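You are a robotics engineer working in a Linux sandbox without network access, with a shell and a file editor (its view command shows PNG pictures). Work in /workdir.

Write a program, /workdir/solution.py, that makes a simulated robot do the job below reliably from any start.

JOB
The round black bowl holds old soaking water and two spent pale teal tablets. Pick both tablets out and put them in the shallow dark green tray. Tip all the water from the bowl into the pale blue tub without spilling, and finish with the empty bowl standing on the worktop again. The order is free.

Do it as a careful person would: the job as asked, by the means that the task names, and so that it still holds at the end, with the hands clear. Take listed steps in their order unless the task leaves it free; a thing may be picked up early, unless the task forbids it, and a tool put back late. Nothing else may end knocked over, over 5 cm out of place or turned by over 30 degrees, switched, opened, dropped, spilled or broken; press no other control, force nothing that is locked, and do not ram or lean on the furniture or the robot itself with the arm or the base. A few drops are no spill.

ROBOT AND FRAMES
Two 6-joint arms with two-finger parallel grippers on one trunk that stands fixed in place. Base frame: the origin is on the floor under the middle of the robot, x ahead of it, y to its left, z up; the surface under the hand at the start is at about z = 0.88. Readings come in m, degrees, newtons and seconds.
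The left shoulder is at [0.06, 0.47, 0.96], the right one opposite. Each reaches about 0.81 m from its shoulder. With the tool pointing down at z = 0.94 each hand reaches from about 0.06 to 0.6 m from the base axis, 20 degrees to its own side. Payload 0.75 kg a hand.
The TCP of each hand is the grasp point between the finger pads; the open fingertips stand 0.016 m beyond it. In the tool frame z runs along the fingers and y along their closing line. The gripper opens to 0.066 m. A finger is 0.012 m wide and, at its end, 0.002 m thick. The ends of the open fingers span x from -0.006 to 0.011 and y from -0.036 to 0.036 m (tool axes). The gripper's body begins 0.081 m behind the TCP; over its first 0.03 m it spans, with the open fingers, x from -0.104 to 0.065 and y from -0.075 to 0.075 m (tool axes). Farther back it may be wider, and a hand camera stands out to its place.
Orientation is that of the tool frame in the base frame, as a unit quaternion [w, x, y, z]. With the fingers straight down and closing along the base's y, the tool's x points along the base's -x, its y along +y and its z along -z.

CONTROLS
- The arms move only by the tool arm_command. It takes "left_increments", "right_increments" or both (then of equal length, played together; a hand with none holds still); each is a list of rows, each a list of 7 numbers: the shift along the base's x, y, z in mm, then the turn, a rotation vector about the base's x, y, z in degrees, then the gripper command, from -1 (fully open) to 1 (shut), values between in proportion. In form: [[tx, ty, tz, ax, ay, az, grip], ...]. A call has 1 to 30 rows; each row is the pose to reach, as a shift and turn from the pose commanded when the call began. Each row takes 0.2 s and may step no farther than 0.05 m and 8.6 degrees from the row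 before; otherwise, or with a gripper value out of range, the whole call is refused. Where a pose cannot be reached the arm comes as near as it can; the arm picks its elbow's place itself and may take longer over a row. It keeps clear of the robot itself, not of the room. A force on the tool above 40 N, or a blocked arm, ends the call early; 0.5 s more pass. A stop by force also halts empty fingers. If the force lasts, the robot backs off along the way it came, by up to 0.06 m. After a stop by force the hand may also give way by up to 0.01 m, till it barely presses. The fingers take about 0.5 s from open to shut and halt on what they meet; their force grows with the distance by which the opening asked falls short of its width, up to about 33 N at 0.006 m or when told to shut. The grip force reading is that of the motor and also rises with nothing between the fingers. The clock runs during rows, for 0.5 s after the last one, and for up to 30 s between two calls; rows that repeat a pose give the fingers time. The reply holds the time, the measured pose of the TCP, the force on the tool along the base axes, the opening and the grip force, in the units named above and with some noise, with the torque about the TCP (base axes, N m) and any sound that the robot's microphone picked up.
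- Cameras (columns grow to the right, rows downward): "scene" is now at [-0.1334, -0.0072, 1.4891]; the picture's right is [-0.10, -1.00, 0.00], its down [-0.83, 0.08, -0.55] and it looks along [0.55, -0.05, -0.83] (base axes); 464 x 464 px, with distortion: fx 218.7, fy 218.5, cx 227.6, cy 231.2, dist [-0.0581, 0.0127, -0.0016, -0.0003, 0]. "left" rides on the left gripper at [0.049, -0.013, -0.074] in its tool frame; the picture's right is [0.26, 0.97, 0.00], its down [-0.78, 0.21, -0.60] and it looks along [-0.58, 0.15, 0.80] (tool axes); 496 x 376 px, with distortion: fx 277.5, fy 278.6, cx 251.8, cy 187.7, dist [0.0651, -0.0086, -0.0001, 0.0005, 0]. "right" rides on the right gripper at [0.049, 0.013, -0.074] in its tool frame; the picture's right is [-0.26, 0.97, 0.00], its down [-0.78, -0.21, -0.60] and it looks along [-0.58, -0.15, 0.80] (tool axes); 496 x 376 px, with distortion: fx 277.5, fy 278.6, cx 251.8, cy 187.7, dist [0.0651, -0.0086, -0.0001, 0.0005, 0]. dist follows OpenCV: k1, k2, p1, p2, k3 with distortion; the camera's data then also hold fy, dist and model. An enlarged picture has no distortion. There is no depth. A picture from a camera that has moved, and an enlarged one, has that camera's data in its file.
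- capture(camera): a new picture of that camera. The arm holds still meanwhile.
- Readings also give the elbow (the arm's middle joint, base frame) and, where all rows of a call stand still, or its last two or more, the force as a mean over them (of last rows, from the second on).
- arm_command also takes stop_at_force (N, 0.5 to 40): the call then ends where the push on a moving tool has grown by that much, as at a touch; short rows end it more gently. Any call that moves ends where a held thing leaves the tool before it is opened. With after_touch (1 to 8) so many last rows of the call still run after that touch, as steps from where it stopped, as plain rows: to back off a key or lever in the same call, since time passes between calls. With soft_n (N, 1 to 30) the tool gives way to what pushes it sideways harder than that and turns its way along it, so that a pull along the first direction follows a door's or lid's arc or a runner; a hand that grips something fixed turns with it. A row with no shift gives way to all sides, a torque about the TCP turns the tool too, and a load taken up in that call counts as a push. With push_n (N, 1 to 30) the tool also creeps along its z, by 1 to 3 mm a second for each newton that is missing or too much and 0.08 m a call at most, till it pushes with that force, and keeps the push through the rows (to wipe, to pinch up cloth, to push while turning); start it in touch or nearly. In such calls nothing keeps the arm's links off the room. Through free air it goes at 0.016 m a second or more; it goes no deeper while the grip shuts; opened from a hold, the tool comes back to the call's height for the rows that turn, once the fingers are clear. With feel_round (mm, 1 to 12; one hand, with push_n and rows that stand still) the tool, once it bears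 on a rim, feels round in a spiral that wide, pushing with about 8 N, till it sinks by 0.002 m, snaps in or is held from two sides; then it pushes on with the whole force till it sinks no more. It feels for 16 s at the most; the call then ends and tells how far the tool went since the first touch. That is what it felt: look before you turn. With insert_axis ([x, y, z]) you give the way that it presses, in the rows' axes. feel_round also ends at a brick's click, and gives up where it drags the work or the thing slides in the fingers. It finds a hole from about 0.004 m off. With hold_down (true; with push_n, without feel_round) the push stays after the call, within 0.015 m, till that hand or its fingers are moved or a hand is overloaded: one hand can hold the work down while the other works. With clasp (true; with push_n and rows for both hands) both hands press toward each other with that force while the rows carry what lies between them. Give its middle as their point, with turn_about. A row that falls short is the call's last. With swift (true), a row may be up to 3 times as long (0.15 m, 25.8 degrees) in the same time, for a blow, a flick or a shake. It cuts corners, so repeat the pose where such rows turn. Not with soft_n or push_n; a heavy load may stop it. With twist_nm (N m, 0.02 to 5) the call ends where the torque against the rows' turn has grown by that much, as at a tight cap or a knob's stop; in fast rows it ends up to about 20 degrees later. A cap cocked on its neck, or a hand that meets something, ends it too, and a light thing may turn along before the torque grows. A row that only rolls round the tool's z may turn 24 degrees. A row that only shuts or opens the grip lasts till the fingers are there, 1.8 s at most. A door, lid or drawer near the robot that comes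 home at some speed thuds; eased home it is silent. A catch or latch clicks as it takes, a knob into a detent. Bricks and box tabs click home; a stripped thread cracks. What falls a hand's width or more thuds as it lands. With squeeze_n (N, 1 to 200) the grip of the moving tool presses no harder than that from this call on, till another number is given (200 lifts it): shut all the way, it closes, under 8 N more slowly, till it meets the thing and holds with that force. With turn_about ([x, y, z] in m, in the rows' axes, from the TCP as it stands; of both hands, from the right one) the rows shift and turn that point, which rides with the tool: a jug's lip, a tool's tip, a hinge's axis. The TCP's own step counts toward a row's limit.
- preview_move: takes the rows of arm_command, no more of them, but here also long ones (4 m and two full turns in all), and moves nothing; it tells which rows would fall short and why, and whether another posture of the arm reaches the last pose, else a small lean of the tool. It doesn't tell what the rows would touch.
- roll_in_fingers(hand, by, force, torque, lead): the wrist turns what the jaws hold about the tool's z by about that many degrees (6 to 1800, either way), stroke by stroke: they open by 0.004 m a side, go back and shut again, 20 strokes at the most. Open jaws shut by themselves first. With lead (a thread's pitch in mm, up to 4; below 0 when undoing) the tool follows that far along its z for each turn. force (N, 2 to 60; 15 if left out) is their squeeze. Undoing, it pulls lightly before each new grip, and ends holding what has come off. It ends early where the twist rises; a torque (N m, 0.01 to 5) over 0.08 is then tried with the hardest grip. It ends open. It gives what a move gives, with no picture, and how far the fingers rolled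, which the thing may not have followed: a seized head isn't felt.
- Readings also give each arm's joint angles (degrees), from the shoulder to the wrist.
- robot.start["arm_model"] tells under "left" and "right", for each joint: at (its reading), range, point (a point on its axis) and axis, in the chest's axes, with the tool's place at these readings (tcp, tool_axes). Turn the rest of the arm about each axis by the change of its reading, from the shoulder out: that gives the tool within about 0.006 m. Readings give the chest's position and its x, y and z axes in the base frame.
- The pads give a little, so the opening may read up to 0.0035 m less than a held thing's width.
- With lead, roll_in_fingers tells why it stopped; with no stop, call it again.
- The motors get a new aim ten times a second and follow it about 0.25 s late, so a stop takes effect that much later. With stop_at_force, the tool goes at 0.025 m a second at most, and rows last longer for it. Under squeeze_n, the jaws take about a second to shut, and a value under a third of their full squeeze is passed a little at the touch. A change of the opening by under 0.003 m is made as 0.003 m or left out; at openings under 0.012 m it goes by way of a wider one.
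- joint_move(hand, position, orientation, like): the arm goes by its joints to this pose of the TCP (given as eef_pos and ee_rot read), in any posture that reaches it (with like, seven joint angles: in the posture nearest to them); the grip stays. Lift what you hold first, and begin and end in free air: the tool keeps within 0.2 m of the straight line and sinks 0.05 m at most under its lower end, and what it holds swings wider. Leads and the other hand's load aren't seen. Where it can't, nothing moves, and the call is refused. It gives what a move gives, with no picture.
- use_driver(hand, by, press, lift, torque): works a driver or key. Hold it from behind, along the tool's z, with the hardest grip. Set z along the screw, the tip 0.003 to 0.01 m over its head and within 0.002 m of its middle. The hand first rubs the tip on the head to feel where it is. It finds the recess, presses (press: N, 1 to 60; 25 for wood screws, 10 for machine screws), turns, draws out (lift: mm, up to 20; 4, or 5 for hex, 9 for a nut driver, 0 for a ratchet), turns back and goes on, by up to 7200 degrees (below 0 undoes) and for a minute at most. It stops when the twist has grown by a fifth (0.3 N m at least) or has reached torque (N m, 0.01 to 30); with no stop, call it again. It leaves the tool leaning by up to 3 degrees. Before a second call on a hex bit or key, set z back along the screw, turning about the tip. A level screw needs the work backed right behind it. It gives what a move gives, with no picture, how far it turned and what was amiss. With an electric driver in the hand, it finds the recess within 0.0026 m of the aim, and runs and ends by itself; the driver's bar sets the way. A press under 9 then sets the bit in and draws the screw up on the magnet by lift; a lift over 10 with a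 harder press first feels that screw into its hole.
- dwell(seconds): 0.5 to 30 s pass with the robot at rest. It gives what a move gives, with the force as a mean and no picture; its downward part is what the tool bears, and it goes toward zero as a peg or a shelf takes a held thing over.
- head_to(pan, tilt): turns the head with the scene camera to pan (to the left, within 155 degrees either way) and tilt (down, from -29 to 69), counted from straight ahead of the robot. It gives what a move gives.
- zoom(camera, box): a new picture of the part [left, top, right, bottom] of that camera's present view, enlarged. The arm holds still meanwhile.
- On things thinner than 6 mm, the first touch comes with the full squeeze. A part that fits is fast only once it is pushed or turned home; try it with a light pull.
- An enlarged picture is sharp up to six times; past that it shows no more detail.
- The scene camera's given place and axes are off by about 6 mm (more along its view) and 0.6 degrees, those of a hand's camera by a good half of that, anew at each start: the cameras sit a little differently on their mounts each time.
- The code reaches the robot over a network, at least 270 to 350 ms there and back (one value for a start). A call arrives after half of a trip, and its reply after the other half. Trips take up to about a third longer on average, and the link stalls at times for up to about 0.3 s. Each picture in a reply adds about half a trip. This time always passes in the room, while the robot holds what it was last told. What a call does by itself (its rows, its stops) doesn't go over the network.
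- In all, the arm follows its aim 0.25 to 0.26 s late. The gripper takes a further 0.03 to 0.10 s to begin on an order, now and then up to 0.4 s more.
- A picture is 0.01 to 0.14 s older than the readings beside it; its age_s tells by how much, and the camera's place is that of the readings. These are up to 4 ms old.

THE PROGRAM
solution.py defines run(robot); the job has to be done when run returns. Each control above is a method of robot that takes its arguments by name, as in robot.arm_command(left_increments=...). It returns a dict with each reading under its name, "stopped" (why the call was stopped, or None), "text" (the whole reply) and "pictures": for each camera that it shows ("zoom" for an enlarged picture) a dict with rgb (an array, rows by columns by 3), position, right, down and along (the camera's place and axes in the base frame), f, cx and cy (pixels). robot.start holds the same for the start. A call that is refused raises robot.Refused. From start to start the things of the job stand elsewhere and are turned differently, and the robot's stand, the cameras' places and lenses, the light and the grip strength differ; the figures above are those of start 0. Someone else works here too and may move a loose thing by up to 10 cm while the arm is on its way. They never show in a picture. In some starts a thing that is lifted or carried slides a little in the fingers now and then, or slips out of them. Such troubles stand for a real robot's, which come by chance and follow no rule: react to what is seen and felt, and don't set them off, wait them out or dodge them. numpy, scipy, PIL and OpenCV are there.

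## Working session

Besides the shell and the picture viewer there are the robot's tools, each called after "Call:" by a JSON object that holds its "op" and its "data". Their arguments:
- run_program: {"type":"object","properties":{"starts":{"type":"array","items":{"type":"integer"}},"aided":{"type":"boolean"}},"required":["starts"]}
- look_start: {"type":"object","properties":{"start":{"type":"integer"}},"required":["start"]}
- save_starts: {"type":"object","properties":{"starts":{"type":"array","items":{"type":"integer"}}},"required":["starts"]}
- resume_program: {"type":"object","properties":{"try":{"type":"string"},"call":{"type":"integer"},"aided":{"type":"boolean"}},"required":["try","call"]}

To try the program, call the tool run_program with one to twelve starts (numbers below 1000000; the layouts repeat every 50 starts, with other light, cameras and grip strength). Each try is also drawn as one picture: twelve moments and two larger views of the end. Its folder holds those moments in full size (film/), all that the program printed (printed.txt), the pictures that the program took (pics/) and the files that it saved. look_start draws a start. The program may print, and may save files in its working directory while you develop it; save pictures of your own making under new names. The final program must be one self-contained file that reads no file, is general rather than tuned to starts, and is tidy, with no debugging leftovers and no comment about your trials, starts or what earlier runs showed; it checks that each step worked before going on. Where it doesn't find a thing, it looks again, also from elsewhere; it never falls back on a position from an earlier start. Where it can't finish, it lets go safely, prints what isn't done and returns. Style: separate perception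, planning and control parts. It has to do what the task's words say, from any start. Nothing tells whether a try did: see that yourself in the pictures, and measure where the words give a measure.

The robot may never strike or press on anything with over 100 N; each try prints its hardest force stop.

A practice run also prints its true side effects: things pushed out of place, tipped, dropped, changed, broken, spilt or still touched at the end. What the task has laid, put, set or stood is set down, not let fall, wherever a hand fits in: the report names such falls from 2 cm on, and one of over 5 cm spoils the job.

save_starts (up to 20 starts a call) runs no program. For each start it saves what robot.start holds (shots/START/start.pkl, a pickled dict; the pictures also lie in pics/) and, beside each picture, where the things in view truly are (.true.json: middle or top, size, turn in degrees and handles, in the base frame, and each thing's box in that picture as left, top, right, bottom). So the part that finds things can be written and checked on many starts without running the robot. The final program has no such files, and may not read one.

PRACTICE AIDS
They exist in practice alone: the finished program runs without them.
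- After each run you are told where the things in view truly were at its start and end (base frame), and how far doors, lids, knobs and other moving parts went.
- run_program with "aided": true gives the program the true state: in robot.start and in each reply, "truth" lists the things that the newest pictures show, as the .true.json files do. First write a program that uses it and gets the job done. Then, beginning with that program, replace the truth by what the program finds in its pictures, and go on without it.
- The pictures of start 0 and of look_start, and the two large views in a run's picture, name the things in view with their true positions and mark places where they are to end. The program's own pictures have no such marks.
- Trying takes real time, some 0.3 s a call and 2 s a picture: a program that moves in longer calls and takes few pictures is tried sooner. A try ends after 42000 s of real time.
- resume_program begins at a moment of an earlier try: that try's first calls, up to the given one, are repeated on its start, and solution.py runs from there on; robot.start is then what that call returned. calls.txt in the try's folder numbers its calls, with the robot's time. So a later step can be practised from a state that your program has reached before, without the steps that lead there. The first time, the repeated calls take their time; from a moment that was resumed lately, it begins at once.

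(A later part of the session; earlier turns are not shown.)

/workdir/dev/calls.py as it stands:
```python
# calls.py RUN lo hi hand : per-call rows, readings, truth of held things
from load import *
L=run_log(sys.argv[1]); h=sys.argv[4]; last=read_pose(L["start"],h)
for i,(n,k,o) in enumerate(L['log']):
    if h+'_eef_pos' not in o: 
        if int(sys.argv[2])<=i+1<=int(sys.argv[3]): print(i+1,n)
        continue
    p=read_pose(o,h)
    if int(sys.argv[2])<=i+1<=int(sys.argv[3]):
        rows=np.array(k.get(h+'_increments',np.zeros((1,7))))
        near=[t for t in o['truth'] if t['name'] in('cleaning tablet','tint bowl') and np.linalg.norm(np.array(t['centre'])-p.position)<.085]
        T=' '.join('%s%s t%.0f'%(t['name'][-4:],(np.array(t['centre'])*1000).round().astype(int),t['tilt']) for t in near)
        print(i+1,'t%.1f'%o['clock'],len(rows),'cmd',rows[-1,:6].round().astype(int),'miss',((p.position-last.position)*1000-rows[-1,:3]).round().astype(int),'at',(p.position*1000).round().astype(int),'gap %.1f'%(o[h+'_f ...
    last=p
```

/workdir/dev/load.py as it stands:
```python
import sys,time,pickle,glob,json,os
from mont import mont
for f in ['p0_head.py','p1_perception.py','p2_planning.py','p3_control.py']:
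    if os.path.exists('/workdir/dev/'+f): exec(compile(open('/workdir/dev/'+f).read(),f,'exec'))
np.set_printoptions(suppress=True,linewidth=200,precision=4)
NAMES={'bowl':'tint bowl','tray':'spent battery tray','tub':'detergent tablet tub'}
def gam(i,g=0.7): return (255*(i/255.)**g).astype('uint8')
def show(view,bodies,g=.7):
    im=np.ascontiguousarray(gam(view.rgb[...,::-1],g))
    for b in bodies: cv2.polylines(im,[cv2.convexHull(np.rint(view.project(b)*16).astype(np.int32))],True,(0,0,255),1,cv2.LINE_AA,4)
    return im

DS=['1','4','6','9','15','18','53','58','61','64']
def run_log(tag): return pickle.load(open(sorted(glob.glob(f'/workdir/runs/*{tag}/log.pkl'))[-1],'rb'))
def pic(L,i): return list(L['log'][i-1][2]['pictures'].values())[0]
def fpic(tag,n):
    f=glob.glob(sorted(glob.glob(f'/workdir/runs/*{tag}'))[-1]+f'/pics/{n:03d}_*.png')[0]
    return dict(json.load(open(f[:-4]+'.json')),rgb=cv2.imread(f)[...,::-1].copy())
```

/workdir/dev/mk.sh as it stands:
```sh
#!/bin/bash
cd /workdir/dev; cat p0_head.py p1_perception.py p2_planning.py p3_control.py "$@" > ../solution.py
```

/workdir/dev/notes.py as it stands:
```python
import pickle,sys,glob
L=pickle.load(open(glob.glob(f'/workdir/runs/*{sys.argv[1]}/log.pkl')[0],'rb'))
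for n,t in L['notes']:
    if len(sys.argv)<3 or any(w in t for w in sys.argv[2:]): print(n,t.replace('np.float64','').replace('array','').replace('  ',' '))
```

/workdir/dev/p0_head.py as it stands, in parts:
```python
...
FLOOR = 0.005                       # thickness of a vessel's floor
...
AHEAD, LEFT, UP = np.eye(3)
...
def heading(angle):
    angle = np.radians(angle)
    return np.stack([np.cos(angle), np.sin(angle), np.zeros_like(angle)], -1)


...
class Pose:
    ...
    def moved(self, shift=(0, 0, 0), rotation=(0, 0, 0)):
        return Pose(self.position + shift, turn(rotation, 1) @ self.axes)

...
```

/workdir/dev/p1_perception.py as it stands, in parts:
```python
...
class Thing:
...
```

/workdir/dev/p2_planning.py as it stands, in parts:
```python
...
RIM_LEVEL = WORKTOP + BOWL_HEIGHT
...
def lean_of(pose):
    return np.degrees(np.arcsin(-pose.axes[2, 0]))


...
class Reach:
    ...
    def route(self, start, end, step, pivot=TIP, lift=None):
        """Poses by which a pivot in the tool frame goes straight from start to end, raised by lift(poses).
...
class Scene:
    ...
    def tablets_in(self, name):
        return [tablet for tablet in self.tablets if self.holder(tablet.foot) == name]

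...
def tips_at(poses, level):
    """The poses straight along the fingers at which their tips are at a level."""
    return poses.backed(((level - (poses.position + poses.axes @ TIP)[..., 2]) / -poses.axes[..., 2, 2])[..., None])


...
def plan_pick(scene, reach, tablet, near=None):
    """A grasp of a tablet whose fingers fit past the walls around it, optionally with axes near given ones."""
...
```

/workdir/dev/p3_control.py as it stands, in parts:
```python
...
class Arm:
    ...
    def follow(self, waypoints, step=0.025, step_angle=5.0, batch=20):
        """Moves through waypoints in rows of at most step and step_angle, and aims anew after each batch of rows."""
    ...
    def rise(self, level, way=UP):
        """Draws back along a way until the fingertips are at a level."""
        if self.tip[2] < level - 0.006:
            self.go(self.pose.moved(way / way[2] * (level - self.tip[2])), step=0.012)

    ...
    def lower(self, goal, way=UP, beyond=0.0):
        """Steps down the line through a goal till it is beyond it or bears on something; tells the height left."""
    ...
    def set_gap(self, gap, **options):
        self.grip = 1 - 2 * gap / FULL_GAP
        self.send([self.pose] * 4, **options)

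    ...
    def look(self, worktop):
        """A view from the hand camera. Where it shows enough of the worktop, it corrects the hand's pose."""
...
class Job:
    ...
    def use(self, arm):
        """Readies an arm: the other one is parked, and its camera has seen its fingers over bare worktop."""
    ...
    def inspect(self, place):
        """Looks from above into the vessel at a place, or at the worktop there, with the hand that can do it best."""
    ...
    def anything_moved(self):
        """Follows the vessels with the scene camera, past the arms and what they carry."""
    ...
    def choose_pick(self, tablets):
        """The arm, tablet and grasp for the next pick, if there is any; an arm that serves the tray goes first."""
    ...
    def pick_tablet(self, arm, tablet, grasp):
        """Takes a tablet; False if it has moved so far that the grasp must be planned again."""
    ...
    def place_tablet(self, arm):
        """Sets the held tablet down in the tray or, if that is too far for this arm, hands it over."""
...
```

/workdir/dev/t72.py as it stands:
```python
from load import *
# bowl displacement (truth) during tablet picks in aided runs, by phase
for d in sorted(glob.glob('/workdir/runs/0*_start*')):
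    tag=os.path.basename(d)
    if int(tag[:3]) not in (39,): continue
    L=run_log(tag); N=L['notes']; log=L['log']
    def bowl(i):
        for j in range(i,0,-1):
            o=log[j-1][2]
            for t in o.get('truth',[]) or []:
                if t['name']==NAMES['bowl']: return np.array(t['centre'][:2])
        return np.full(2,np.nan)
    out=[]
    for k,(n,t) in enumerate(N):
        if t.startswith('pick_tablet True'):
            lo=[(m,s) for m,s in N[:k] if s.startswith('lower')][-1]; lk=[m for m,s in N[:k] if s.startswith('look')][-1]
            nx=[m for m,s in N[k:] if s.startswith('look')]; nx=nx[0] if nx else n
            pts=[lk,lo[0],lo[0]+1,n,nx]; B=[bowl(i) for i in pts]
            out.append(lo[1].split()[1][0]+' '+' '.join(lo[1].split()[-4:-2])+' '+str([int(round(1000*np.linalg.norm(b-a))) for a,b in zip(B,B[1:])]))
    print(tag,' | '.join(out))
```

```bash
cd /workdir/dev; python3 notes.py 041_start110 lower TROUBLE set_gap | cut -c1-130; python3 tr.py 041_start110; python3 t76.py 41
```

```text
6 set_gap left 0.0 -> 0.0
18 lower left miss [-0.9 -0.4 0.7] F 5.2 P[0.3833 0.1035 0.903 ] yaw-19 lean-0 margin 0.0725
41 set_gap left 0.032 -> 0.0319
58 lower left miss [ 0.4 -0.1 -0.3] F 10.3 P[0.3469 0.1166 0.9004] yaw-24 lean-8 margin 0.0814
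59 set_gap left 0.0 -> 0.0226
95 lower left miss [ 0.8 -0.8 -2.3] F 6.5 P[0.5743 0.1085 0.9085] yaw-0 lean40 margin 0.0432
96 set_gap left 0.035 -> 0.0352
1 arm_ tray(561 107 895) tab(559 100 887) bowl(384 107 910) tub(457 -150 897) | 2 capt tab(369 112 888) | 20 arm_ tab(367 114 888) bowl(382 108 910) | 21 arm_ tab(362 116 888) bowl(377 111 910) | 22 arm_ tab(359 116 888) bowl(374 111 910) | 23 arm_ tab(356 117 888) bowl(371 112 910) | 24 arm_ tab(352 117 888) bowl(367 112 910) | 25 arm_ tab(349 118 888) bowl(365 113 910) | 56 arm_ tab(347 119 888) bowl(363 113 910) | 59 arm_ bowl(362 110 910) | 60 arm_ tab(344 121 929 t3) | 61 arm_ tab(348 118 956) | 62 arm_ tab(355 117 960 t1) | 63 arm_ tab(374 117 957 t5) | 64 arm_ tab(387 117 957 t8) | 65 arm_ tab(405 117 956 t11) | 66 arm_ tab(417 117 956 t14) | 67 arm_ tab(437 115 958 t18) | 68 arm_ tab(445 114 953 t20) | 69 arm_ tab(451 114 929 t21) | 70 arm_ tab(467 115 921 t24) | 71 arm_ tab(474 117 917 t24) | 72 arm_ tab(484 115 925 t27) | 73 arm_ tab(492 112 927 t29) | 74 arm_ tab(500 113 927 t30) | 75 arm_ tab(507 114 927 t32) | 76 arm_ tab(515 113 927 t33) | 77 arm_ tab(522 110 928 t35) | 78 arm_ tab(531 112 927 t36) | 79 arm_ tab(539 111 930 t38) | 80 arm_ tab(546 112 926 t39) | 81 arm_ tab(556 111 928 t41) | 82 arm_ tab(563 110 931 t43) | 83 arm_ tab(570 112 926 t44) | 84 arm_ tab(580 109 930 t46) | 85 arm_ tab(586 110 927 t47) | 88 arm_ tab(591 110 919 t47) | 89 arm_ tab(593 108 916 t48) | 90 arm_ tab(592 109 909 t48) | 91 arm_ tab(592 110 903 t47) | 92 arm_ tab(592 111 899 t47) | 93 arm_ tab(591 111 896 t47) | 95 arm_ tab(592 109 892 t21) tab(556 99 887) tray(558 105 895) | 96 arm_ tab(593 108 887) | 
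041 110 l rim [45 47 47 47 47] in 51 push 0
```

```bash
cd /workdir/dev; cat > s_wall.py <<'EOF'
def go(J):
    def show(w):
        T=LOG.log[-1][2]['truth']; b=[np.array(t['centre']) for t in T if t['name']=='tint bowl'][0]
        print(w,b,[((np.array(t['centre'])-b)*1000).round() for t in T if t['name']=='cleaning tablet' and np.linalg.norm(t['centre']-b)<.1])
    for ang in (-20.,215.,None):
        for k in range(3):
            J.inspect(J.scene.vessels['bowl'].foot); arm,t,g=J.choose_pick(J.scene.tablets_in('bowl'))
            try:
                if J.pick_tablet(J.use(arm),t,g): break
            except Trouble as e: print(e); show('missed')
        show('picked lean %.0f'%lean_of(g))
        if ang is None: break
        arm.look(J.worktop); J.anything_moved() if 0 else None
        b=J.scene.vessels['bowl']; J.scene.tablets=J.scene.tablets_in('tray'); v=Thing('tablet',b.foot+FLOOR*UP+.027*heading(ang)); g=plan_pick(J.scene,arm.reach,v).pose
        arm.follow(arm.reach.route(arm.pose,tips_at(g,RIM_LEVEL+.02),.02)); arm.go(tips_at(g,RIM_LEVEL+.02)); arm.lower(g.moved(.003*UP),-g.axes[:,2]); arm.set_gap(.028); J.carrier=None; arm.rise(RIM_LEVEL+.02)
        show('set')
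    J.place_tablet(arm)
EOF
python3 mkres.py 039_start110 63 s_wall.py > /dev/null
```

```text
(no output)
```

Call:
{"op": "resume_program", "data": {"try": "039_start110", "call": 63, "aided": true}}

```text
start 110: the program crashed; ended at 225 s after 75 calls; force stops 0; side effects: fizz tablet is still touched; picture: runs/042_start110/film.png
truly, at the start (base frame, m): cleaning tablet middle [0.371, 0.111, 0.888], turned 163.0 degrees; spent battery tray middle [0.561, 0.107, 0.895], turned -112.0 degrees; cleaning tablet middle [0.401, 0.101, 0.888], turned 163.0 degrees; tint bowl middle [0.386, 0.106, 0.91], turned 163.0 degrees; detergent tablet tub middle [0.457, -0.15, 0.897], turned -141.0 degrees; brush cup middle [0.448, -0.53, 0.928], turned 0.0 degrees; powder brush middle [0.42, -0.65, 0.888], turned 0.0 degrees; powder brush middle [0.42, -0.685, 0.888], turned 0.0 degrees; comb middle [0.583, -0.45, 0.883], turned -90.0 degrees; press-on nail holder middle [0.578, 0.28, 0.894], turned -90.0 degrees
truly, at the end (base frame, m): cleaning tablet middle [0.414, 0.097, 0.952], turned 167.0 degrees; spent battery tray middle [0.561, 0.107, 0.895], turned -112.0 degrees; cleaning tablet middle [0.559, 0.1, 0.887], turned 132.0 degrees; tint bowl middle [0.386, 0.112, 0.91], turned 162.0 degrees; detergent tablet tub middle [0.457, -0.15, 0.897], turned -141.0 degrees; press-on nail holder middle [0.578, 0.28, 0.894], turned -90.0 degrees; brush cup middle [0.448, -0.53, 0.928], turned 0.0 degrees; press-on nail holder middle [0.633, 0.28, 0.894], turned -90.0 degrees; powder compact lid middle [0.703, 0.03, 0.895], turned to -0.0 degrees (shut 0.0, open 125.0); powder compact middle [0.703, 0.03, 0.885], turned -82.0 degrees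; heated hair brush middle [0.598, -0.18, 0.901], turned -90.0 degrees; powder brush middle [0.42, -0.65, 0.888], turned 0.0 degrees; heat mat middle [0.598, -0.18, 0.881], turned -90.0 degrees; powder brush middle [0.42, -0.685, 0.888], turned 0.0 degrees; nail lamp start button middle [0.593, 0.415, 0.968], slid to -0.0 (shut 0.0, open 0.003); brush washer start button middle [0.763, -0.075, 0.903], slid to -0.0 (shut 0.0, open 0.003)
truly, parts that move: powder compact lid turns from 0 (shut) to 125 (open) degrees: -0 at the start, -0 to -0 on the way, -0 at the end; make-up mirror head turns from 0 (shut) to 30 (open) degrees: 0 at the start, 0 to 0 on the way, 0 at the end; brush washer start button slides from 0 (shut) to 3 (open) mm: -0 at the start, -0 to -0 on the way, -0 at the end; make-up mirror switch slides from 0 (shut) to 13 (open) mm: 0 at the start, 0 to 0 on the way, 0 at the end; nail lamp start button slides from 0 (shut) to 3 (open) mm: -0 at the start, -0 to -0 on the way, -0 at the end
picked lean -8 [0.384 0.103 0.91 ] [array([-13.,   8.,  40.])]
set [0.386 0.107 0.91 ] [array([ 25.,  -8., -22.])]
picked lean 20 [0.386 0.112 0.91 ] [array([ 28., -15.,  42.])]
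Traceback (most recent call last):
  File "solution.py", line 1708, in run
    try: _run(LOG)
         ~~~~^^^^^
  File "solution.py", line 1725, in _run
    try: go(J)
         ~~^^^
  File "solution.py", line 1741, in go
    arm.follow(arm.reach.route(arm.pose,tips_at(g,RIM_LEVEL+.02),.02)); arm.go(tips_at(g,RIM_LEVEL+.02)); arm.lower(g.moved(.003*UP),-g.axes[:,2]); arm.set_gap(.028); J.carrier=None; arm.rise(RIM_LEVEL+.02)
                                        ~~~~~~~^^^^^^^^^^^^^^^^^
  File "solution.py", line 820, in tips_at
    return poses.backed(((level - (poses.position + poses.axes @ TIP)[..., 2]) / -poses.axes[..., 2, 2])[..., None])
           ^^^^^^^^^^^^
AttributeError: 'NoneType' object has no attribute 'backed'
```

```bash
cd /workdir/dev; ./mk.sh dev_log.py; mkdir -p bak43; cp p0_head.py p1_perception.py p2_planning.py p3_control.py bak43/
```

```text
(no output)
```

Call:
{"op": "run_program", "data": {"starts": [100,104,114,115,120,123,124,172], "aided": true}}

```text
start 100: the program ran to its end; ended at 384 s after 236 calls; force stops 0; side effects: none; picture: runs/043_start100/film.png
truly, at the start (base frame, m): cleaning tablet middle [0.317, 0.102, 0.888], turned -173.0 degrees; spent battery tray middle [0.547, 0.082, 0.895], turned 158.0 degrees; cleaning tablet middle [0.349, 0.106, 0.888], turned -173.0 degrees; tint bowl middle [0.333, 0.104, 0.91], turned -173.0 degrees; detergent tablet tub middle [0.44, -0.108, 0.897], turned -45.0 degrees; brush cup middle [0.448, -0.53, 0.928], turned 0.0 degrees; powder brush middle [0.42, -0.65, 0.888], turned 0.0 degrees; powder brush middle [0.42, -0.685, 0.888], turned 0.0 degrees; comb middle [0.583, -0.45, 0.883], turned -90.0 degrees; press-on nail holder middle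 [0.578, 0.28, 0.894], turned -90.0 degrees; nail lamp start button middle [0.593, 0.415, 0.968], slid to -0.0 (shut 0.0, open 0.003); press-on nail holder middle [0.633, 0.28, 0.894], turned -90.0 degrees
truly, at the end (base frame, m): cleaning tablet middle [0.581, 0.092, 0.887], turned -177.0 degrees; spent battery tray middle [0.547, 0.082, 0.895], turned 158.0 degrees; cleaning tablet middle [0.547, 0.077, 0.887], turned 151.0 degrees; tint bowl middle [0.334, 0.097, 0.91], turned 179.0 degrees; detergent tablet tub middle [0.44, -0.108, 0.897], turned -45.0 degrees; brush cup middle [0.448, -0.53, 0.928], turned 0.0 degrees; powder brush middle [0.42, -0.65, 0.888], turned 0.0 degrees; powder brush middle [0.42, -0.685, 0.888], turned 0.0 degrees; comb middle [0.583, -0.45, 0.883], turned -90.0 degrees; nail polish cap middle [0.596, 0.615, 0.936], turned -63.0 degrees; nail lamp middle [0.623, 0.46, 0.922], turned -90.0 degrees; nail polish bottle middle [0.596, 0.615, 0.905], turned -63.0 degrees
truly, parts that move: nail lamp start button slides from 0 (shut) to 3 (open) mm: -0 at the start, -0 to -0 on the way, -0 at the end; heated hair brush switch slides from 0 (shut) to 13 (open) mm: -0 at the start, -0 to -0 on the way, -0 at the end; powder compact lid turns from 0 (shut) to 125 (open) degrees: -0 at the start, -0 to -0 on the way, -0 at the end; make-up mirror switch slides from 0 (shut) to 13 (open) mm: 0 at the start, 0 to 0 on the way, 0 at the end; scrub disc turns from 0 (shut) to 360 (open) degrees: -0 at the start, -0 to -0 on the way, -0 at the end; brush washer start button slides from 0 (shut) to 3 (open) mm: -0 at the start, -0 to -0 on the way, -0 at the end; felt bit turns from 0 (shut) to 360 (open) degrees: -0 at the start, -0 to -0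 on the way, -0 at the end; make-up mirror head turns from 0 (shut) to 30 (open) degrees: 0 at the start, 0 to 0 on the way, 0 at the end
Done.

start 104: the program ran to its end; ended at 545 s after 295 calls; force stops 0; side effects: none; picture: runs/043_start104/film.png
truly, at the start (base frame, m): cleaning tablet middle [0.382, 0.163, 0.888], turned -155.0 degrees; spent battery tray middle [0.639, 0.063, 0.895], turned 175.0 degrees; cleaning tablet middle [0.41, 0.177, 0.888], turned -155.0 degrees; tint bowl middle [0.396, 0.17, 0.91], turned -155.0 degrees; detergent tablet tub middle [0.489, -0.125, 0.897], turned -136.0 degrees; brush cup middle [0.498, -0.58, 0.928], turned 0.0 degrees; powder brush middle [0.47, -0.7, 0.888], turned 0.0 degrees; powder brush middle [0.47, -0.735, 0.888], turned 0.0 degrees; press-on nail holder middle [0.628, 0.23, 0.894], turned -90.0 degrees; nail lamp start button middle [0.643, 0.365, 0.968], slid to -0.0 (shut 0.0, open 0.003); comb middle [0.633, -0.5, 0.883], turned -90.0 degrees; heated hair brush switch middle [0.648, -0.321, 0.916], slid to -0.0 (shut 0.0, open 0.013)
truly, at the end (base frame, m): cleaning tablet middle [0.645, 0.053, 0.887], turned 149.0 degrees; spent battery tray middle [0.636, 0.063, 0.895], turned 175.0 degrees; cleaning tablet middle [0.623, 0.079, 0.887], turned 157.0 degrees; tint bowl middle [0.424, 0.016, 0.91], turned -141.0 degrees; detergent tablet tub middle [0.489, -0.125, 0.897], turned -137.0 degrees; brush cup middle [0.498, -0.58, 0.928], turned 0.0 degrees; powder brush middle [0.47, -0.7, 0.888], turned 0.0 degrees; powder brush middle [0.47, -0.735, 0.888], turned 0.0 degrees; nail polish cap middle [0.646, 0.565, 0.936], turned -63.0 degrees; comb middle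 [0.633, -0.5, 0.883], turned -90.0 degrees; nail polish bottle middle [0.646, 0.565, 0.905], turned -63.0 degrees; nail polish cap middle [0.658, 0.61, 0.936], turned -72.0 degrees
truly, parts that move: nail lamp start button slides from 0 (shut) to 3 (open) mm: -0 at the start, -0 to -0 on the way, -0 at the end; heated hair brush switch slides from 0 (shut) to 13 (open) mm: -0 at the start, -0 to -0 on the way, -0 at the end; powder compact lid turns from 0 (shut) to 125 (open) degrees: -0 at the start, -0 to -0 on the way, -0 at the end; make-up mirror switch slides from 0 (shut) to 13 (open) mm: 0 at the start, 0 to 0 on the way, 0 at the end; left vanity bench cupboard door turns from 0 (shut) to 94 (open) degrees: 0 at the start, 0 to 0 on the way, 0 at the end; make-up mirror head turns from 0 (shut) to 30 (open) degrees: 0 at the start, 0 to 0 on the way, 0 at the end; scrub disc turns from 0 (shut) to 360 (open) degrees: -0 at the start, -0 to -0 on the way, -0 at the end; brush washer start button slides from 0 (shut) to 3 (open) mm: -0 at the start, -0 to -0 on the way, -0 at the end
Done.

start 114: the program ran to its end; ended at 463 s after 263 calls; force stops 0; side effects: none; picture: runs/043_start114/film.png
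truly, at the start (base frame, m): cleaning tablet middle [0.322, 0.103, 0.888], turned 171.0 degrees; spent battery tray middle [0.504, -0.052, 0.895], turned -5.0 degrees; cleaning tablet middle [0.354, 0.099, 0.888], turned 171.0 degrees; tint bowl middle [0.338, 0.101, 0.91], turned 171.0 degrees; detergent tablet tub middle [0.329, -0.157, 0.897], turned 170.0 degrees; brush cup middle [0.398, -0.63, 0.928], turned 0.0 degrees; heated hair brush switch middle [0.548, -0.371, 0.916], slid to -0.0 (shut 0.0, open 0.013); comb middle [0.533, -0.55, 0.883], turned -90.0 degrees; press-on nail holder middle [0.528, 0.18, 0.894], turned -90.0 degrees; nail lamp start button middle [0.543, 0.315, 0.968], slid to -0.0 (shut 0.0, open 0.003); powder brush middle [0.37, -0.75, 0.888], turned 0.0 degrees; heated hair brush middle [0.548, -0.28, 0.901], turned -90.0 degrees; heat mat middle [0.548, -0.28, 0.881], turned -90.0 degrees; powder brush middle [0.37, -0.785, 0.888], turned 0.0 degrees; press-on nail holder middle [0.583, 0.18, 0.894], turned -90.0 degrees; wig stand middle [0.728, -0.45, 1.048], turned -90.0 degrees
truly, at the end (base frame, m): cleaning tablet middle [0.525, -0.069, 0.887], turned -165.0 degrees; spent battery tray middle [0.503, -0.052, 0.895], turned -5.0 degrees; cleaning tablet middle [0.498, -0.044, 0.887], turned 144.0 degrees; tint bowl middle [0.338, 0.094, 0.91], turned 168.0 degrees; detergent tablet tub middle [0.329, -0.157, 0.897], turned 170.0 degrees; brush cup middle [0.398, -0.63, 0.928], turned 0.0 degrees; nail polish cap middle [0.546, 0.515, 0.936], turned -63.0 degrees; nail lamp start button middle [0.543, 0.315, 0.968], slid to -0.0 (shut 0.0, open 0.003); nail polish cap middle [0.558, 0.56, 0.936], turned -72.0 degrees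; heated hair brush switch middle [0.548, -0.371, 0.916], slid to -0.0 (shut 0.0, open 0.013); nail polish cap middle [0.546, 0.605, 0.936], turned -81.0 degrees; nail polish bottle middle [0.546, 0.515, 0.905], turned -63.0 degrees; comb middle [0.533, -0.55, 0.883], turned -90.0 degrees; nail polish bottle middle [0.558, 0.56, 0.905], turned -72.0 degrees; nail polish bottle middle [0.546, 0.605, 0.905], turned -81.0 degrees; nail polish cap middle [0.558, 0.65, 0.936], turned -90.0 degrees
truly, parts that move: heated hair brush switch slides from 0 (shut) to 13 (open) mm: -0 at the start, -0 to -0 on the way, -0 at the end; nail lamp start button slides from 0 (shut) to 3 (open) mm: -0 at the start, -0 to -0 on the way, -0 at the end; wax warmer dial turns from 0 (shut) to 240 (open) degrees: 0 at the start, 0 to 0 on the way, 0 at the end; powder compact lid turns from 0 (shut) to 125 (open) degrees: -0 at the start, -0 to -0 on the way, -0 at the end; make-up mirror switch slides from 0 (shut) to 13 (open) mm: 0 at the start, 0 to 0 on the way, 0 at the end; brush washer start button slides from 0 (shut) to 3 (open) mm: -0 at the start, -0 to -0 on the way, -0 at the end; felt bit turns from 0 (shut) to 360 (open) degrees: -0 at the start, -0 to -0 on the way, -0 at the end; scrub disc turns from 0 (shut) to 360 (open) degrees: -0 at the start, -0 to -0 on the way, -0 at the end
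Setback: the left arm was stopped: stopped in row 3 (left hand): the held thing left the tool; the commanded pose is now the measured one
Done.

start 115: the program ran to its end; ended at 408 s after 243 calls; force stops 0; side effects: none; picture: runs/043_start115/film.png
truly, at the start (base frame, m): cleaning tablet middle [0.423, 0.062, 0.888], turned 44.0 degrees; spent battery tray middle [0.399, 0.247, 0.895], turned -69.0 degrees; cleaning tablet middle [0.399, 0.04, 0.888], turned 44.0 degrees; tint bowl middle [0.411, 0.051, 0.91], turned 44.0 degrees; detergent tablet tub middle [0.302, -0.106, 0.897], turned -164.0 degrees; brush cup middle [0.398, -0.53, 0.928], turned 0.0 degrees; powder brush middle [0.37, -0.65, 0.888], turned 0.0 degrees; powder brush middle [0.37, -0.685, 0.888], turned 0.0 degrees; press-on nail holder middle [0.528, 0.28, 0.894], turned -90.0 degrees; comb middle [0.533, -0.45, 0.883], turned -90.0 degrees; nail lamp start button middle [0.543, 0.415, 0.968], slid to -0.0 (shut 0.0, open 0.003); press-on nail holder middle [0.583, 0.28, 0.894], turned -90.0 degrees; hair dryer middle [0.66, -0.632, 0.922], turned -90.0 degrees
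truly, at the end (base frame, m): cleaning tablet middle [0.433, 0.243, 0.887], turned -2.0 degrees; spent battery tray middle [0.399, 0.246, 0.895], turned -69.0 degrees; cleaning tablet middle [0.397, 0.247, 0.887], turned 82.0 degrees; tint bowl middle [0.416, 0.042, 0.91], turned 40.0 degrees; detergent tablet tub middle [0.302, -0.106, 0.897], turned -164.0 degrees; brush cup middle [0.398, -0.53, 0.928], turned 0.0 degrees; nail lamp start button middle [0.543, 0.415, 0.968], slid to -0.0 (shut 0.0, open 0.003); powder brush middle [0.37, -0.65, 0.888], turned 0.0 degrees; powder brush middle [0.37, -0.685, 0.888], turned 0.0 degrees; nail polish cap middle [0.546, 0.615, 0.936], turned -63.0 degrees; nail lamp middle [0.573, 0.46, 0.922], turned -90.0 degrees; comb middle [0.533, -0.45, 0.883], turned -90.0 degrees; nail polish bottle middle [0.546, 0.615, 0.905], turned -63.0 degrees; nail polish cap middle [0.558, 0.66, 0.936], turned -72.0 degrees; press-on nail holder middle [0.528, 0.28, 0.894], turned -90.0 degrees; nail polish cap middle [0.546, 0.705, 0.936], turned -81.0 degrees
truly, parts that move: nail lamp start button slides from 0 (shut) to 3 (open) mm: -0 at the start, -0 to -0 on the way, -0 at the end; heated hair brush switch slides from 0 (shut) to 13 (open) mm: -0 at the start, -0 to -0 on the way, -0 at the end; wax warmer dial turns from 0 (shut) to 240 (open) degrees: 0 at the start, 0 to 0 on the way, 0 at the end; powder compact lid turns from 0 (shut) to 125 (open) degrees: -0 at the start, -0 to -0 on the way, -0 at the end; felt bit turns from 0 (shut) to 360 (open) degrees: -0 at the start, -0 to -0 on the way, -0 at the end; make-up mirror head turns from 0 (shut) to 30 (open) degrees: 0 at the start, 0 to 0 on the way, 0 at the end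; make-up mirror switch slides from 0 (shut) to 13 (open) mm: 0 at the start, 0 to 0 on the way, 0 at the end; brush washer start button slides from 0 (shut) to 3 (open) mm: -0 at the start, -0 to -0 on the way, -0 at the end
Done.

start 120: the program ran to its end; ended at 367 s after 226 calls; force stops 0; side effects: none; picture: runs/043_start120/film.png
truly, at the start (base frame, m): cleaning tablet middle [0.282, 0.047, 0.888], turned 110.0 degrees; spent battery tray middle [0.501, 0.081, 0.895], turned -81.0 degrees; cleaning tablet middle [0.292, 0.017, 0.888], turned 110.0 degrees; tint bowl middle [0.287, 0.032, 0.91], turned 110.0 degrees; detergent tablet tub middle [0.31, -0.128, 0.897], turned 1.0 degrees; press-on nail holder middle [0.528, 0.23, 0.894], turned -90.0 degrees; heated hair brush middle [0.548, -0.23, 0.901], turned -90.0 degrees; heat mat middle [0.548, -0.23, 0.881], turned -90.0 degrees; press-on nail holder middle [0.583, 0.23, 0.894], turned -90.0 degrees; heated hair brush switch middle [0.548, -0.321, 0.916], slid to -0.0 (shut 0.0, open 0.013)
truly, at the end (base frame, m): cleaning tablet middle [0.501, 0.081, 0.887], turned 109.0 degrees; spent battery tray middle [0.501, 0.081, 0.895], turned -80.0 degrees; cleaning tablet middle [0.531, 0.065, 0.887], turned 148.0 degrees; tint bowl middle [0.285, 0.029, 0.91], turned 113.0 degrees; detergent tablet tub middle [0.31, -0.128, 0.897], turned 1.0 degrees; brush cup middle [0.398, -0.58, 0.928], turned 0.0 degrees; nail polish cap middle [0.546, 0.565, 0.936], turned -63.0 degrees; powder brush middle [0.37, -0.7, 0.888], turned 0.0 degrees; comb middle [0.533, -0.5, 0.883], turned -90.0 degrees; nail polish cap middle [0.558, 0.61, 0.936], turned -72.0 degrees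; nail polish bottle middle [0.546, 0.565, 0.905], turned -63.0 degrees; nail lamp middle [0.573, 0.41, 0.922], turned -90.0 degrees; nail polish cap middle [0.546, 0.655, 0.936], turned -81.0 degrees; powder brush middle [0.37, -0.735, 0.888], turned 0.0 degrees; nail polish bottle middle [0.558, 0.61, 0.905], turned -72.0 degrees; nail polish bottle middle [0.546, 0.655, 0.905], turned -81.0 degrees
truly, parts that move: heated hair brush switch slides from 0 (shut) to 13 (open) mm: -0 at the start, -0 to -0 on the way, -0 at the end; hair clip jaw turns from 0 (shut) to 20 (open) degrees: -0 at the start, -0 to -0 on the way, -0 at the end; nail lamp start button slides from 0 (shut) to 3 (open) mm: -0 at the start, -0 to -0 on the way, -0 at the end; wax warmer dial turns from 0 (shut) to 240 (open) degrees: 0 at the start, 0 to 0 on the way, 0 at the end; powder compact lid turns from 0 (shut) to 125 (open) degrees: -0 at the start, -0 to -0 on the way, -0 at the end; brush washer start button slides from 0 (shut) to 3 (open) mm: -0 at the start, -0 to -0 on the way, -0 at the end; make-up mirror head turns from 0 (shut) to 30 (open) degrees: 0 at the start, 0 to 0 on the way, 0 at the end; scrub disc turns from 0 (shut) to 360 (open) degrees: -0 at the start, -0 to -0 on the way, -0 at the end
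Done.

start 123: the program ran to its end; ended at 485 s after 289 calls; force stops 0; side effects: none; picture: runs/043_start123/film.png
truly, at the start (base frame, m): cleaning tablet middle [0.33, 0.096, 0.888], turned -158.0 degrees; spent battery tray middle [0.442, -0.083, 0.895], turned -176.0 degrees; cleaning tablet middle [0.36, 0.108, 0.888], turned -158.0 degrees; tint bowl middle [0.345, 0.102, 0.91], turned -158.0 degrees; detergent tablet tub middle [0.402, -0.265, 0.897], turned 55.0 degrees; press-on nail holder middle [0.578, 0.18, 0.894], turned -90.0 degrees; nail lamp start button middle [0.593, 0.315, 0.968], slid to -0.0 (shut 0.0, open 0.003); heated hair brush middle [0.598, -0.28, 0.901], turned -90.0 degrees
truly, at the end (base frame, m): cleaning tablet middle [0.457, -0.088, 0.887], turned 117.0 degrees; spent battery tray middle [0.442, -0.083, 0.895], turned -176.0 degrees; cleaning tablet middle [0.42, -0.078, 0.887], turned 173.0 degrees; tint bowl middle [0.336, 0.104, 0.91], turned -156.0 degrees; detergent tablet tub middle [0.402, -0.265, 0.897], turned 55.0 degrees; brush cup middle [0.448, -0.63, 0.928], turned 0.0 degrees; nail polish cap middle [0.596, 0.515, 0.936], turned -63.0 degrees; nail lamp start button middle [0.593, 0.315, 0.968], slid to -0.0 (shut 0.0, open 0.003); nail polish cap middle [0.608, 0.56, 0.936], turned -72.0 degrees; nail polish cap middle [0.596, 0.605, 0.936], turned -81.0 degrees; heated hair brush switch middle [0.598, -0.371, 0.916], slid to -0.0 (shut 0.0, open 0.013); nail polish bottle middle [0.596, 0.515, 0.905], turned -63.0 degrees; powder brush middle [0.42, -0.75, 0.888], turned 0.0 degrees; comb middle [0.583, -0.55, 0.883], turned -90.0 degrees; clip tray middle [0.418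, 0.75, 0.892], turned -90.0 degrees; nail polish bottle middle [0.608, 0.56, 0.905], turned -72.0 degrees
truly, parts that move: nail lamp start button slides from 0 (shut) to 3 (open) mm: -0 at the start, -0 to -0 on the way, -0 at the end; heated hair brush switch slides from 0 (shut) to 13 (open) mm: -0 at the start, -0 to -0 on the way, -0 at the end; hair clip jaw turns from 0 (shut) to 20 (open) degrees: -0 at the start, -0 to -0 on the way, -0 at the end; powder compact lid turns from 0 (shut) to 125 (open) degrees: -0 at the start, -0 to -0 on the way, -0 at the end; brush washer start button slides from 0 (shut) to 3 (open) mm: -0 at the start, -0 to -0 on the way, -0 at the end; felt bit turns from 0 (shut) to 360 (open) degrees: -0 at the start, -0 to -0 on the way, -0 at the end; make-up mirror switch slides from 0 (shut) to 13 (open) mm: 0 at the start, 0 to 0 on the way, 0 at the end; scrub disc turns from 0 (shut) to 360 (open) degrees: -0 at the start, -0 to -0 on the way, -0 at the end
Done.

start 124: the program ran to its end; ended at 367 s after 228 calls; force stops 0; side effects: none; picture: runs/043_start124/film.png
truly, at the start (base frame, m): cleaning tablet middle [0.348, 0.128, 0.888], turned 12.0 degrees; spent battery tray middle [0.479, 0.218, 0.895], turned -81.0 degrees; cleaning tablet middle [0.316, 0.122, 0.888], turned 12.0 degrees; tint bowl middle [0.332, 0.125, 0.91], turned 12.0 degrees; detergent tablet tub middle [0.386, -0.142, 0.897], turned -83.0 degrees; brush cup middle [0.448, -0.53, 0.928], turned 0.0 degrees; powder brush middle [0.42, -0.65, 0.888], turned 0.0 degrees; powder brush middle [0.42, -0.685, 0.888], turned 0.0 degrees; comb middle [0.583, -0.45, 0.883], turned -90.0 degrees; press-on nail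 holder middle [0.578, 0.28, 0.894], turned -90.0 degrees; press-on nail holder middle [0.633, 0.28, 0.894], turned -90.0 degrees
truly, at the end (base frame, m): cleaning tablet middle [0.479, 0.218, 0.887], turned 12.0 degrees; spent battery tray middle [0.479, 0.218, 0.895], turned -81.0 degrees; cleaning tablet middle [0.452, 0.243, 0.887], turned -53.0 degrees; tint bowl middle [0.332, 0.118, 0.91], turned 12.0 degrees; detergent tablet tub middle [0.386, -0.142, 0.897], turned -83.0 degrees; brush cup middle [0.448, -0.53, 0.928], turned 0.0 degrees; powder brush middle [0.42, -0.65, 0.888], turned 0.0 degrees; powder brush middle [0.42, -0.685, 0.888], turned 0.0 degrees; nail polish cap middle [0.596, 0.615, 0.936], turned -63.0 degrees; nail lamp middle [0.623, 0.46, 0.922], turned -90.0 degrees; comb middle [0.583, -0.45, 0.883], turned -90.0 degrees; nail polish bottle middle [0.596, 0.615, 0.905], turned -63.0 degrees; nail polish cap middle [0.608, 0.66, 0.936], turned -72.0 degrees; press-on nail holder middle [0.578, 0.28, 0.894], turned -90.0 degrees; nail polish bottle middle [0.608, 0.66, 0.905], turned -72.0 degrees
truly, parts that move: nail lamp start button slides from 0 (shut) to 3 (open) mm: -0 at the start, -0 to -0 on the way, -0 at the end; heated hair brush switch slides from 0 (shut) to 13 (open) mm: -0 at the start, -0 to -0 on the way, -0 at the end; powder compact lid turns from 0 (shut) to 125 (open) degrees: -0 at the start, -0 to -0 on the way, -0 at the end; make-up mirror switch slides from 0 (shut) to 13 (open) mm: 0 at the start, 0 to 0 on the way, 0 at the end; make-up mirror head turns from 0 (shut) to 30 (open) degrees: 0 at the start, 0 to 0 on the way, 0 at the end; felt bit turns from 0 (shut) to 360 (open) degrees: -0 at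 the start, -0 to -0 on the way, -0 at the end; brush washer start button slides from 0 (shut) to 3 (open) mm: -0 at the start, -0 to -0 on the way, -0 at the end
Done.

start 172: the program ran to its end; ended at 529 s after 311 calls; force stops 0; side effects: cleaning tablet was let fall 3 cm into its place; picture: runs/043_start172/film.png
truly, at the start (base frame, m): cleaning tablet middle [0.407, -0.01, 0.888], turned -93.0 degrees; spent battery tray middle [0.58, 0.095, 0.895], turned -101.0 degrees; cleaning tablet middle [0.409, 0.022, 0.888], turned -93.0 degrees; tint bowl middle [0.408, 0.006, 0.91], turned -93.0 degrees; detergent tablet tub middle [0.398, -0.169, 0.897], turned -13.0 degrees; heated hair brush middle [0.598, -0.18, 0.901], turned -90.0 degrees; heat mat middle [0.598, -0.18, 0.881], turned -90.0 degrees; press-on nail holder middle [0.578, 0.28, 0.894], turned -90.0 degrees; heated hair brush switch middle [0.598, -0.271, 0.916], slid to -0.0 (shut 0.0, open 0.013)
truly, at the end (base frame, m): cleaning tablet middle [0.586, 0.095, 0.887], turned 5.0 degrees; spent battery tray middle [0.579, 0.096, 0.895], turned -101.0 degrees; cleaning tablet middle [0.551, 0.108, 0.887], turned -117.0 degrees; tint bowl middle [0.406, -0.002, 0.91], turned -90.0 degrees; detergent tablet tub middle [0.398, -0.169, 0.897], turned -13.0 degrees; brush cup middle [0.448, -0.53, 0.928], turned 0.0 degrees; powder brush middle [0.42, -0.65, 0.888], turned 0.0 degrees; powder brush middle [0.42, -0.685, 0.888], turned 0.0 degrees; comb middle [0.583, -0.45, 0.883], turned -90.0 degrees; nail polish cap middle [0.596, 0.615, 0.936], turned -63.0 degrees; nail lamp middle [0.623, 0.46, 0.922], turned -90.0 degrees; nail polish bottle middle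 [0.596, 0.615, 0.905], turned -63.0 degrees; press-on nail holder middle [0.578, 0.28, 0.894], turned -90.0 degrees; nail polish cap middle [0.608, 0.66, 0.936], turned -72.0 degrees
truly, parts that move: heated hair brush switch slides from 0 (shut) to 13 (open) mm: -0 at the start, -0 to -0 on the way, -0 at the end; nail lamp start button slides from 0 (shut) to 3 (open) mm: -0 at the start, -0 to -0 on the way, -0 at the end; powder compact lid turns from 0 (shut) to 125 (open) degrees: -0 at the start, -0 to -0 on the way, -0 at the end; make-up mirror switch slides from 0 (shut) to 13 (open) mm: 0 at the start, 0 to 0 on the way, 0 at the end; brush washer start button slides from 0 (shut) to 3 (open) mm: -0 at the start, -0 to -0 on the way, -0 at the end; felt bit turns from 0 (shut) to 360 (open) degrees: -0 at the start, -0 to -0 on the way, -0 at the end; make-up mirror head turns from 0 (shut) to 30 (open) degrees: 0 at the start, 0 to 0 on the way, 0 at the end; scrub disc turns from 0 (shut) to 360 (open) degrees: -0 at the start, -0 to -0 on the way, -0 at the end
Setback: the left arm was stopped: stopped in row 2 (left hand): the held thing left the tool; the commanded pose is now the measured one
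Done.
```

```bash
cd /workdir/dev; python3 t76.py 43; sed -i 's/not in (39,)/not in (43,)/' t72.py; python3 t72.py; for s in 114 172; do n=$(python3 notes.py 043_start$s "place_tablet TROUBLE" "pick_tablet TROUBLE"| head -1 | cut -d' ' -f1); echo $s $n; python3 calls.py 043_start$s $((n-5)) $n left | cut -c1-150; done
```

```text
043 100 l rim [43 46 47 48] in 48 push 0 | l rim [44 45 46 46 47] in 49 push 0
043 104 l rim [49 49 51 45] in 51 push 0 | l rim [51 49 50 51] in 51 push 0
043 114 l rim [] in - push 0 SLIP at out59 z49 | l rim [41 44 46 47 49] in 50 push 0 | l rim [45 48 49 50] in 51 push 0
043 115 l rim [44 44 43 43] in 44 push 0 | l rim [50 50 49 49] in 50 push 0
043 120 l rim [50 46 47 47] in 49 push 0 | l rim [49 49 48 50] in 52 push 0
043 123 l rim [45 48 38 40] in 62 push 0 | l rim [] in - push 0 | r rim [46 46 47 46 46 45] in 46 push 0
043 124 l rim [39 45 45 46] in 46 push 0 | l rim [48 49 49 48] in 49 push 0
043 172 l rim [34 44 45 44 45 45] in 53 push 0 | r rim [] in - push 0 | l rim [40 40 44 50 61 59 51 53 49] in 59 push 0
043_start100 l yaw6 lean14 [0, 3, 3, 0] | l yaw4 lean-10 [1, 4, 1, 0]
043_start104 l yaw26 lean-8 [1, 4, 4, 0] | l yaw26 lean14 [1, 1, 6, 0]
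043_start114 l yaw-10 lean-8 [1, 4, 1, 0] | l yaw-54 lean12 [0, 0, 0, 0] | l yaw-4 lean14 [0, 4, 1, 0]
043_start115 l yaw38 lean-9 [1, 4, 0, 0] | l yaw44 lean13 [3, 6, 1, 0]
043_start120 l yaw-74 lean-8 [0, 3, 1, 0] | l yaw-70 lean14 [2, 2, 5, 0]
043_start123 l yaw24 lean-10 [1, 3, 2, 0] | l yaw18 lean14 [1, 4, 3, 0] | r yaw26 lean8 [0, 0, 0, 0]
043_start124 l yaw14 lean14 [2, 4, 2, 0] | l yaw6 lean-8 [3, 3, 2, 0]
043_start172 l yaw-94 lean16 [1, 2, 1, 0] | r yaw88 lean16 [2, 4, 5, 0] | l yaw-20 lean12 [0, 0, 0, 0]
114 46
41 t67.6 3 cmd [ 11 -10   1   0  -3   0] miss [0 1 0] at [367  64 969] gap 22.3 F [-7 10  0] blet[363  69 955] t10 bowl[336  98 910] t0  
42 t69.7 3 cmd [ 11 -12   1  -1  -3   0] miss [ 0 -1  0] at [378  51 970] gap 22.3 F [-2  2  3] blet[375  57 955] t13  
43 t71.1 3 cmd [11 -9  1  0 -3  0] miss [-1  1  0] at [388  43 971] gap 22.3 F [-12  18  -3] blet[386  49 956] t16  
44 t72.6 3 cmd [  9  -9 -14  -1  -2   0] miss [ 1 -1  2] at [398  33 958] gap 22.3 F [-2  5  3] blet[398  39 942] t19  
45 t74.7 3 cmd [  4  -4 -15   0  -1   0] miss [ 0 -1  1] at [402  28 944] gap 22.3 F [ 1 -1  5] blet[403  34 929] t20  
46 t76.9 3 cmd [ 8 -7 -7  0 -2 -4] miss [ 0  0 -1] at [410  21 936] gap 0.0 F [ 5 -9  3] blet[413  16 883] t0 stopped in row 3 (left hand): the held t
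172 64
59 t100.8 2 cmd [ 6  4 -3  0  0  4] miss [0 0 4] at [565  91 949] gap 22.2 F [ 3 -2 -1] blet[565  80 928] t13  
60 t102.6 2 cmd [ 6  4 -4  0  0  4] miss [1 1 9] at [572  95 953] gap 21.8 F [-19  13  -6] blet[573  83 933] t15  
61 t103.9 2 cmd [  6   3 -10   0   1   4] miss [0 0 6] at [577  98 949] gap 21.8 F [-13  11  -2] blet[579  86 930] t15  
62 capture
63 zoom
64 t108.3 2 cmd [ 0  0 -8  0  0  0] miss [2 0 4] at [579  98 945] gap 0.0 F [-2  1  0] blet[587  94 887] t0 stopped in row 2 (left hand): the held thi
```

```bash
cd /workdir/dev; ./mk.sh; awk 'length>120{print FILENAME": "FNR}' ../solution.py; python3 -m pyflakes ../solution.py 2>&1 | head; python3 - <<'EOF'
import ast,re,collections
s=open('/workdir/solution.py').read(); t=ast.parse(s); c=collections.Counter(re.findall(r'[A-Za-z_]\w*',s))
names={n.name for n in ast.walk(t) if isinstance(n,(ast.FunctionDef,ast.ClassDef))}|{n.id for n in ast.walk(t) if isinstance(n,ast.Name)}|{n.attr for n in ast.walk(t) if isinstance(n,ast.Attribute) and isinstance(n.ctx,ast.Store)}
import builtins
print([n for n in names if c[n]==1 and not hasattr(builtins,n)]); print(re.findall(r'open\(|truth|pickle|start \d|trial',s)); print(len(s.splitlines()))
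EOF
mkdir -p bak44; cp ../solution.py p0_head.py p1_perception.py p2_planning.py p3_control.py bak44/; md5sum ../solution.py
```

```text
python3.13: No module named pyflakes
['__getitem__', '__matmul__']
[]
1658
8eff7e12753e34fa2c308dbd0bea354f  ../solution.py
```

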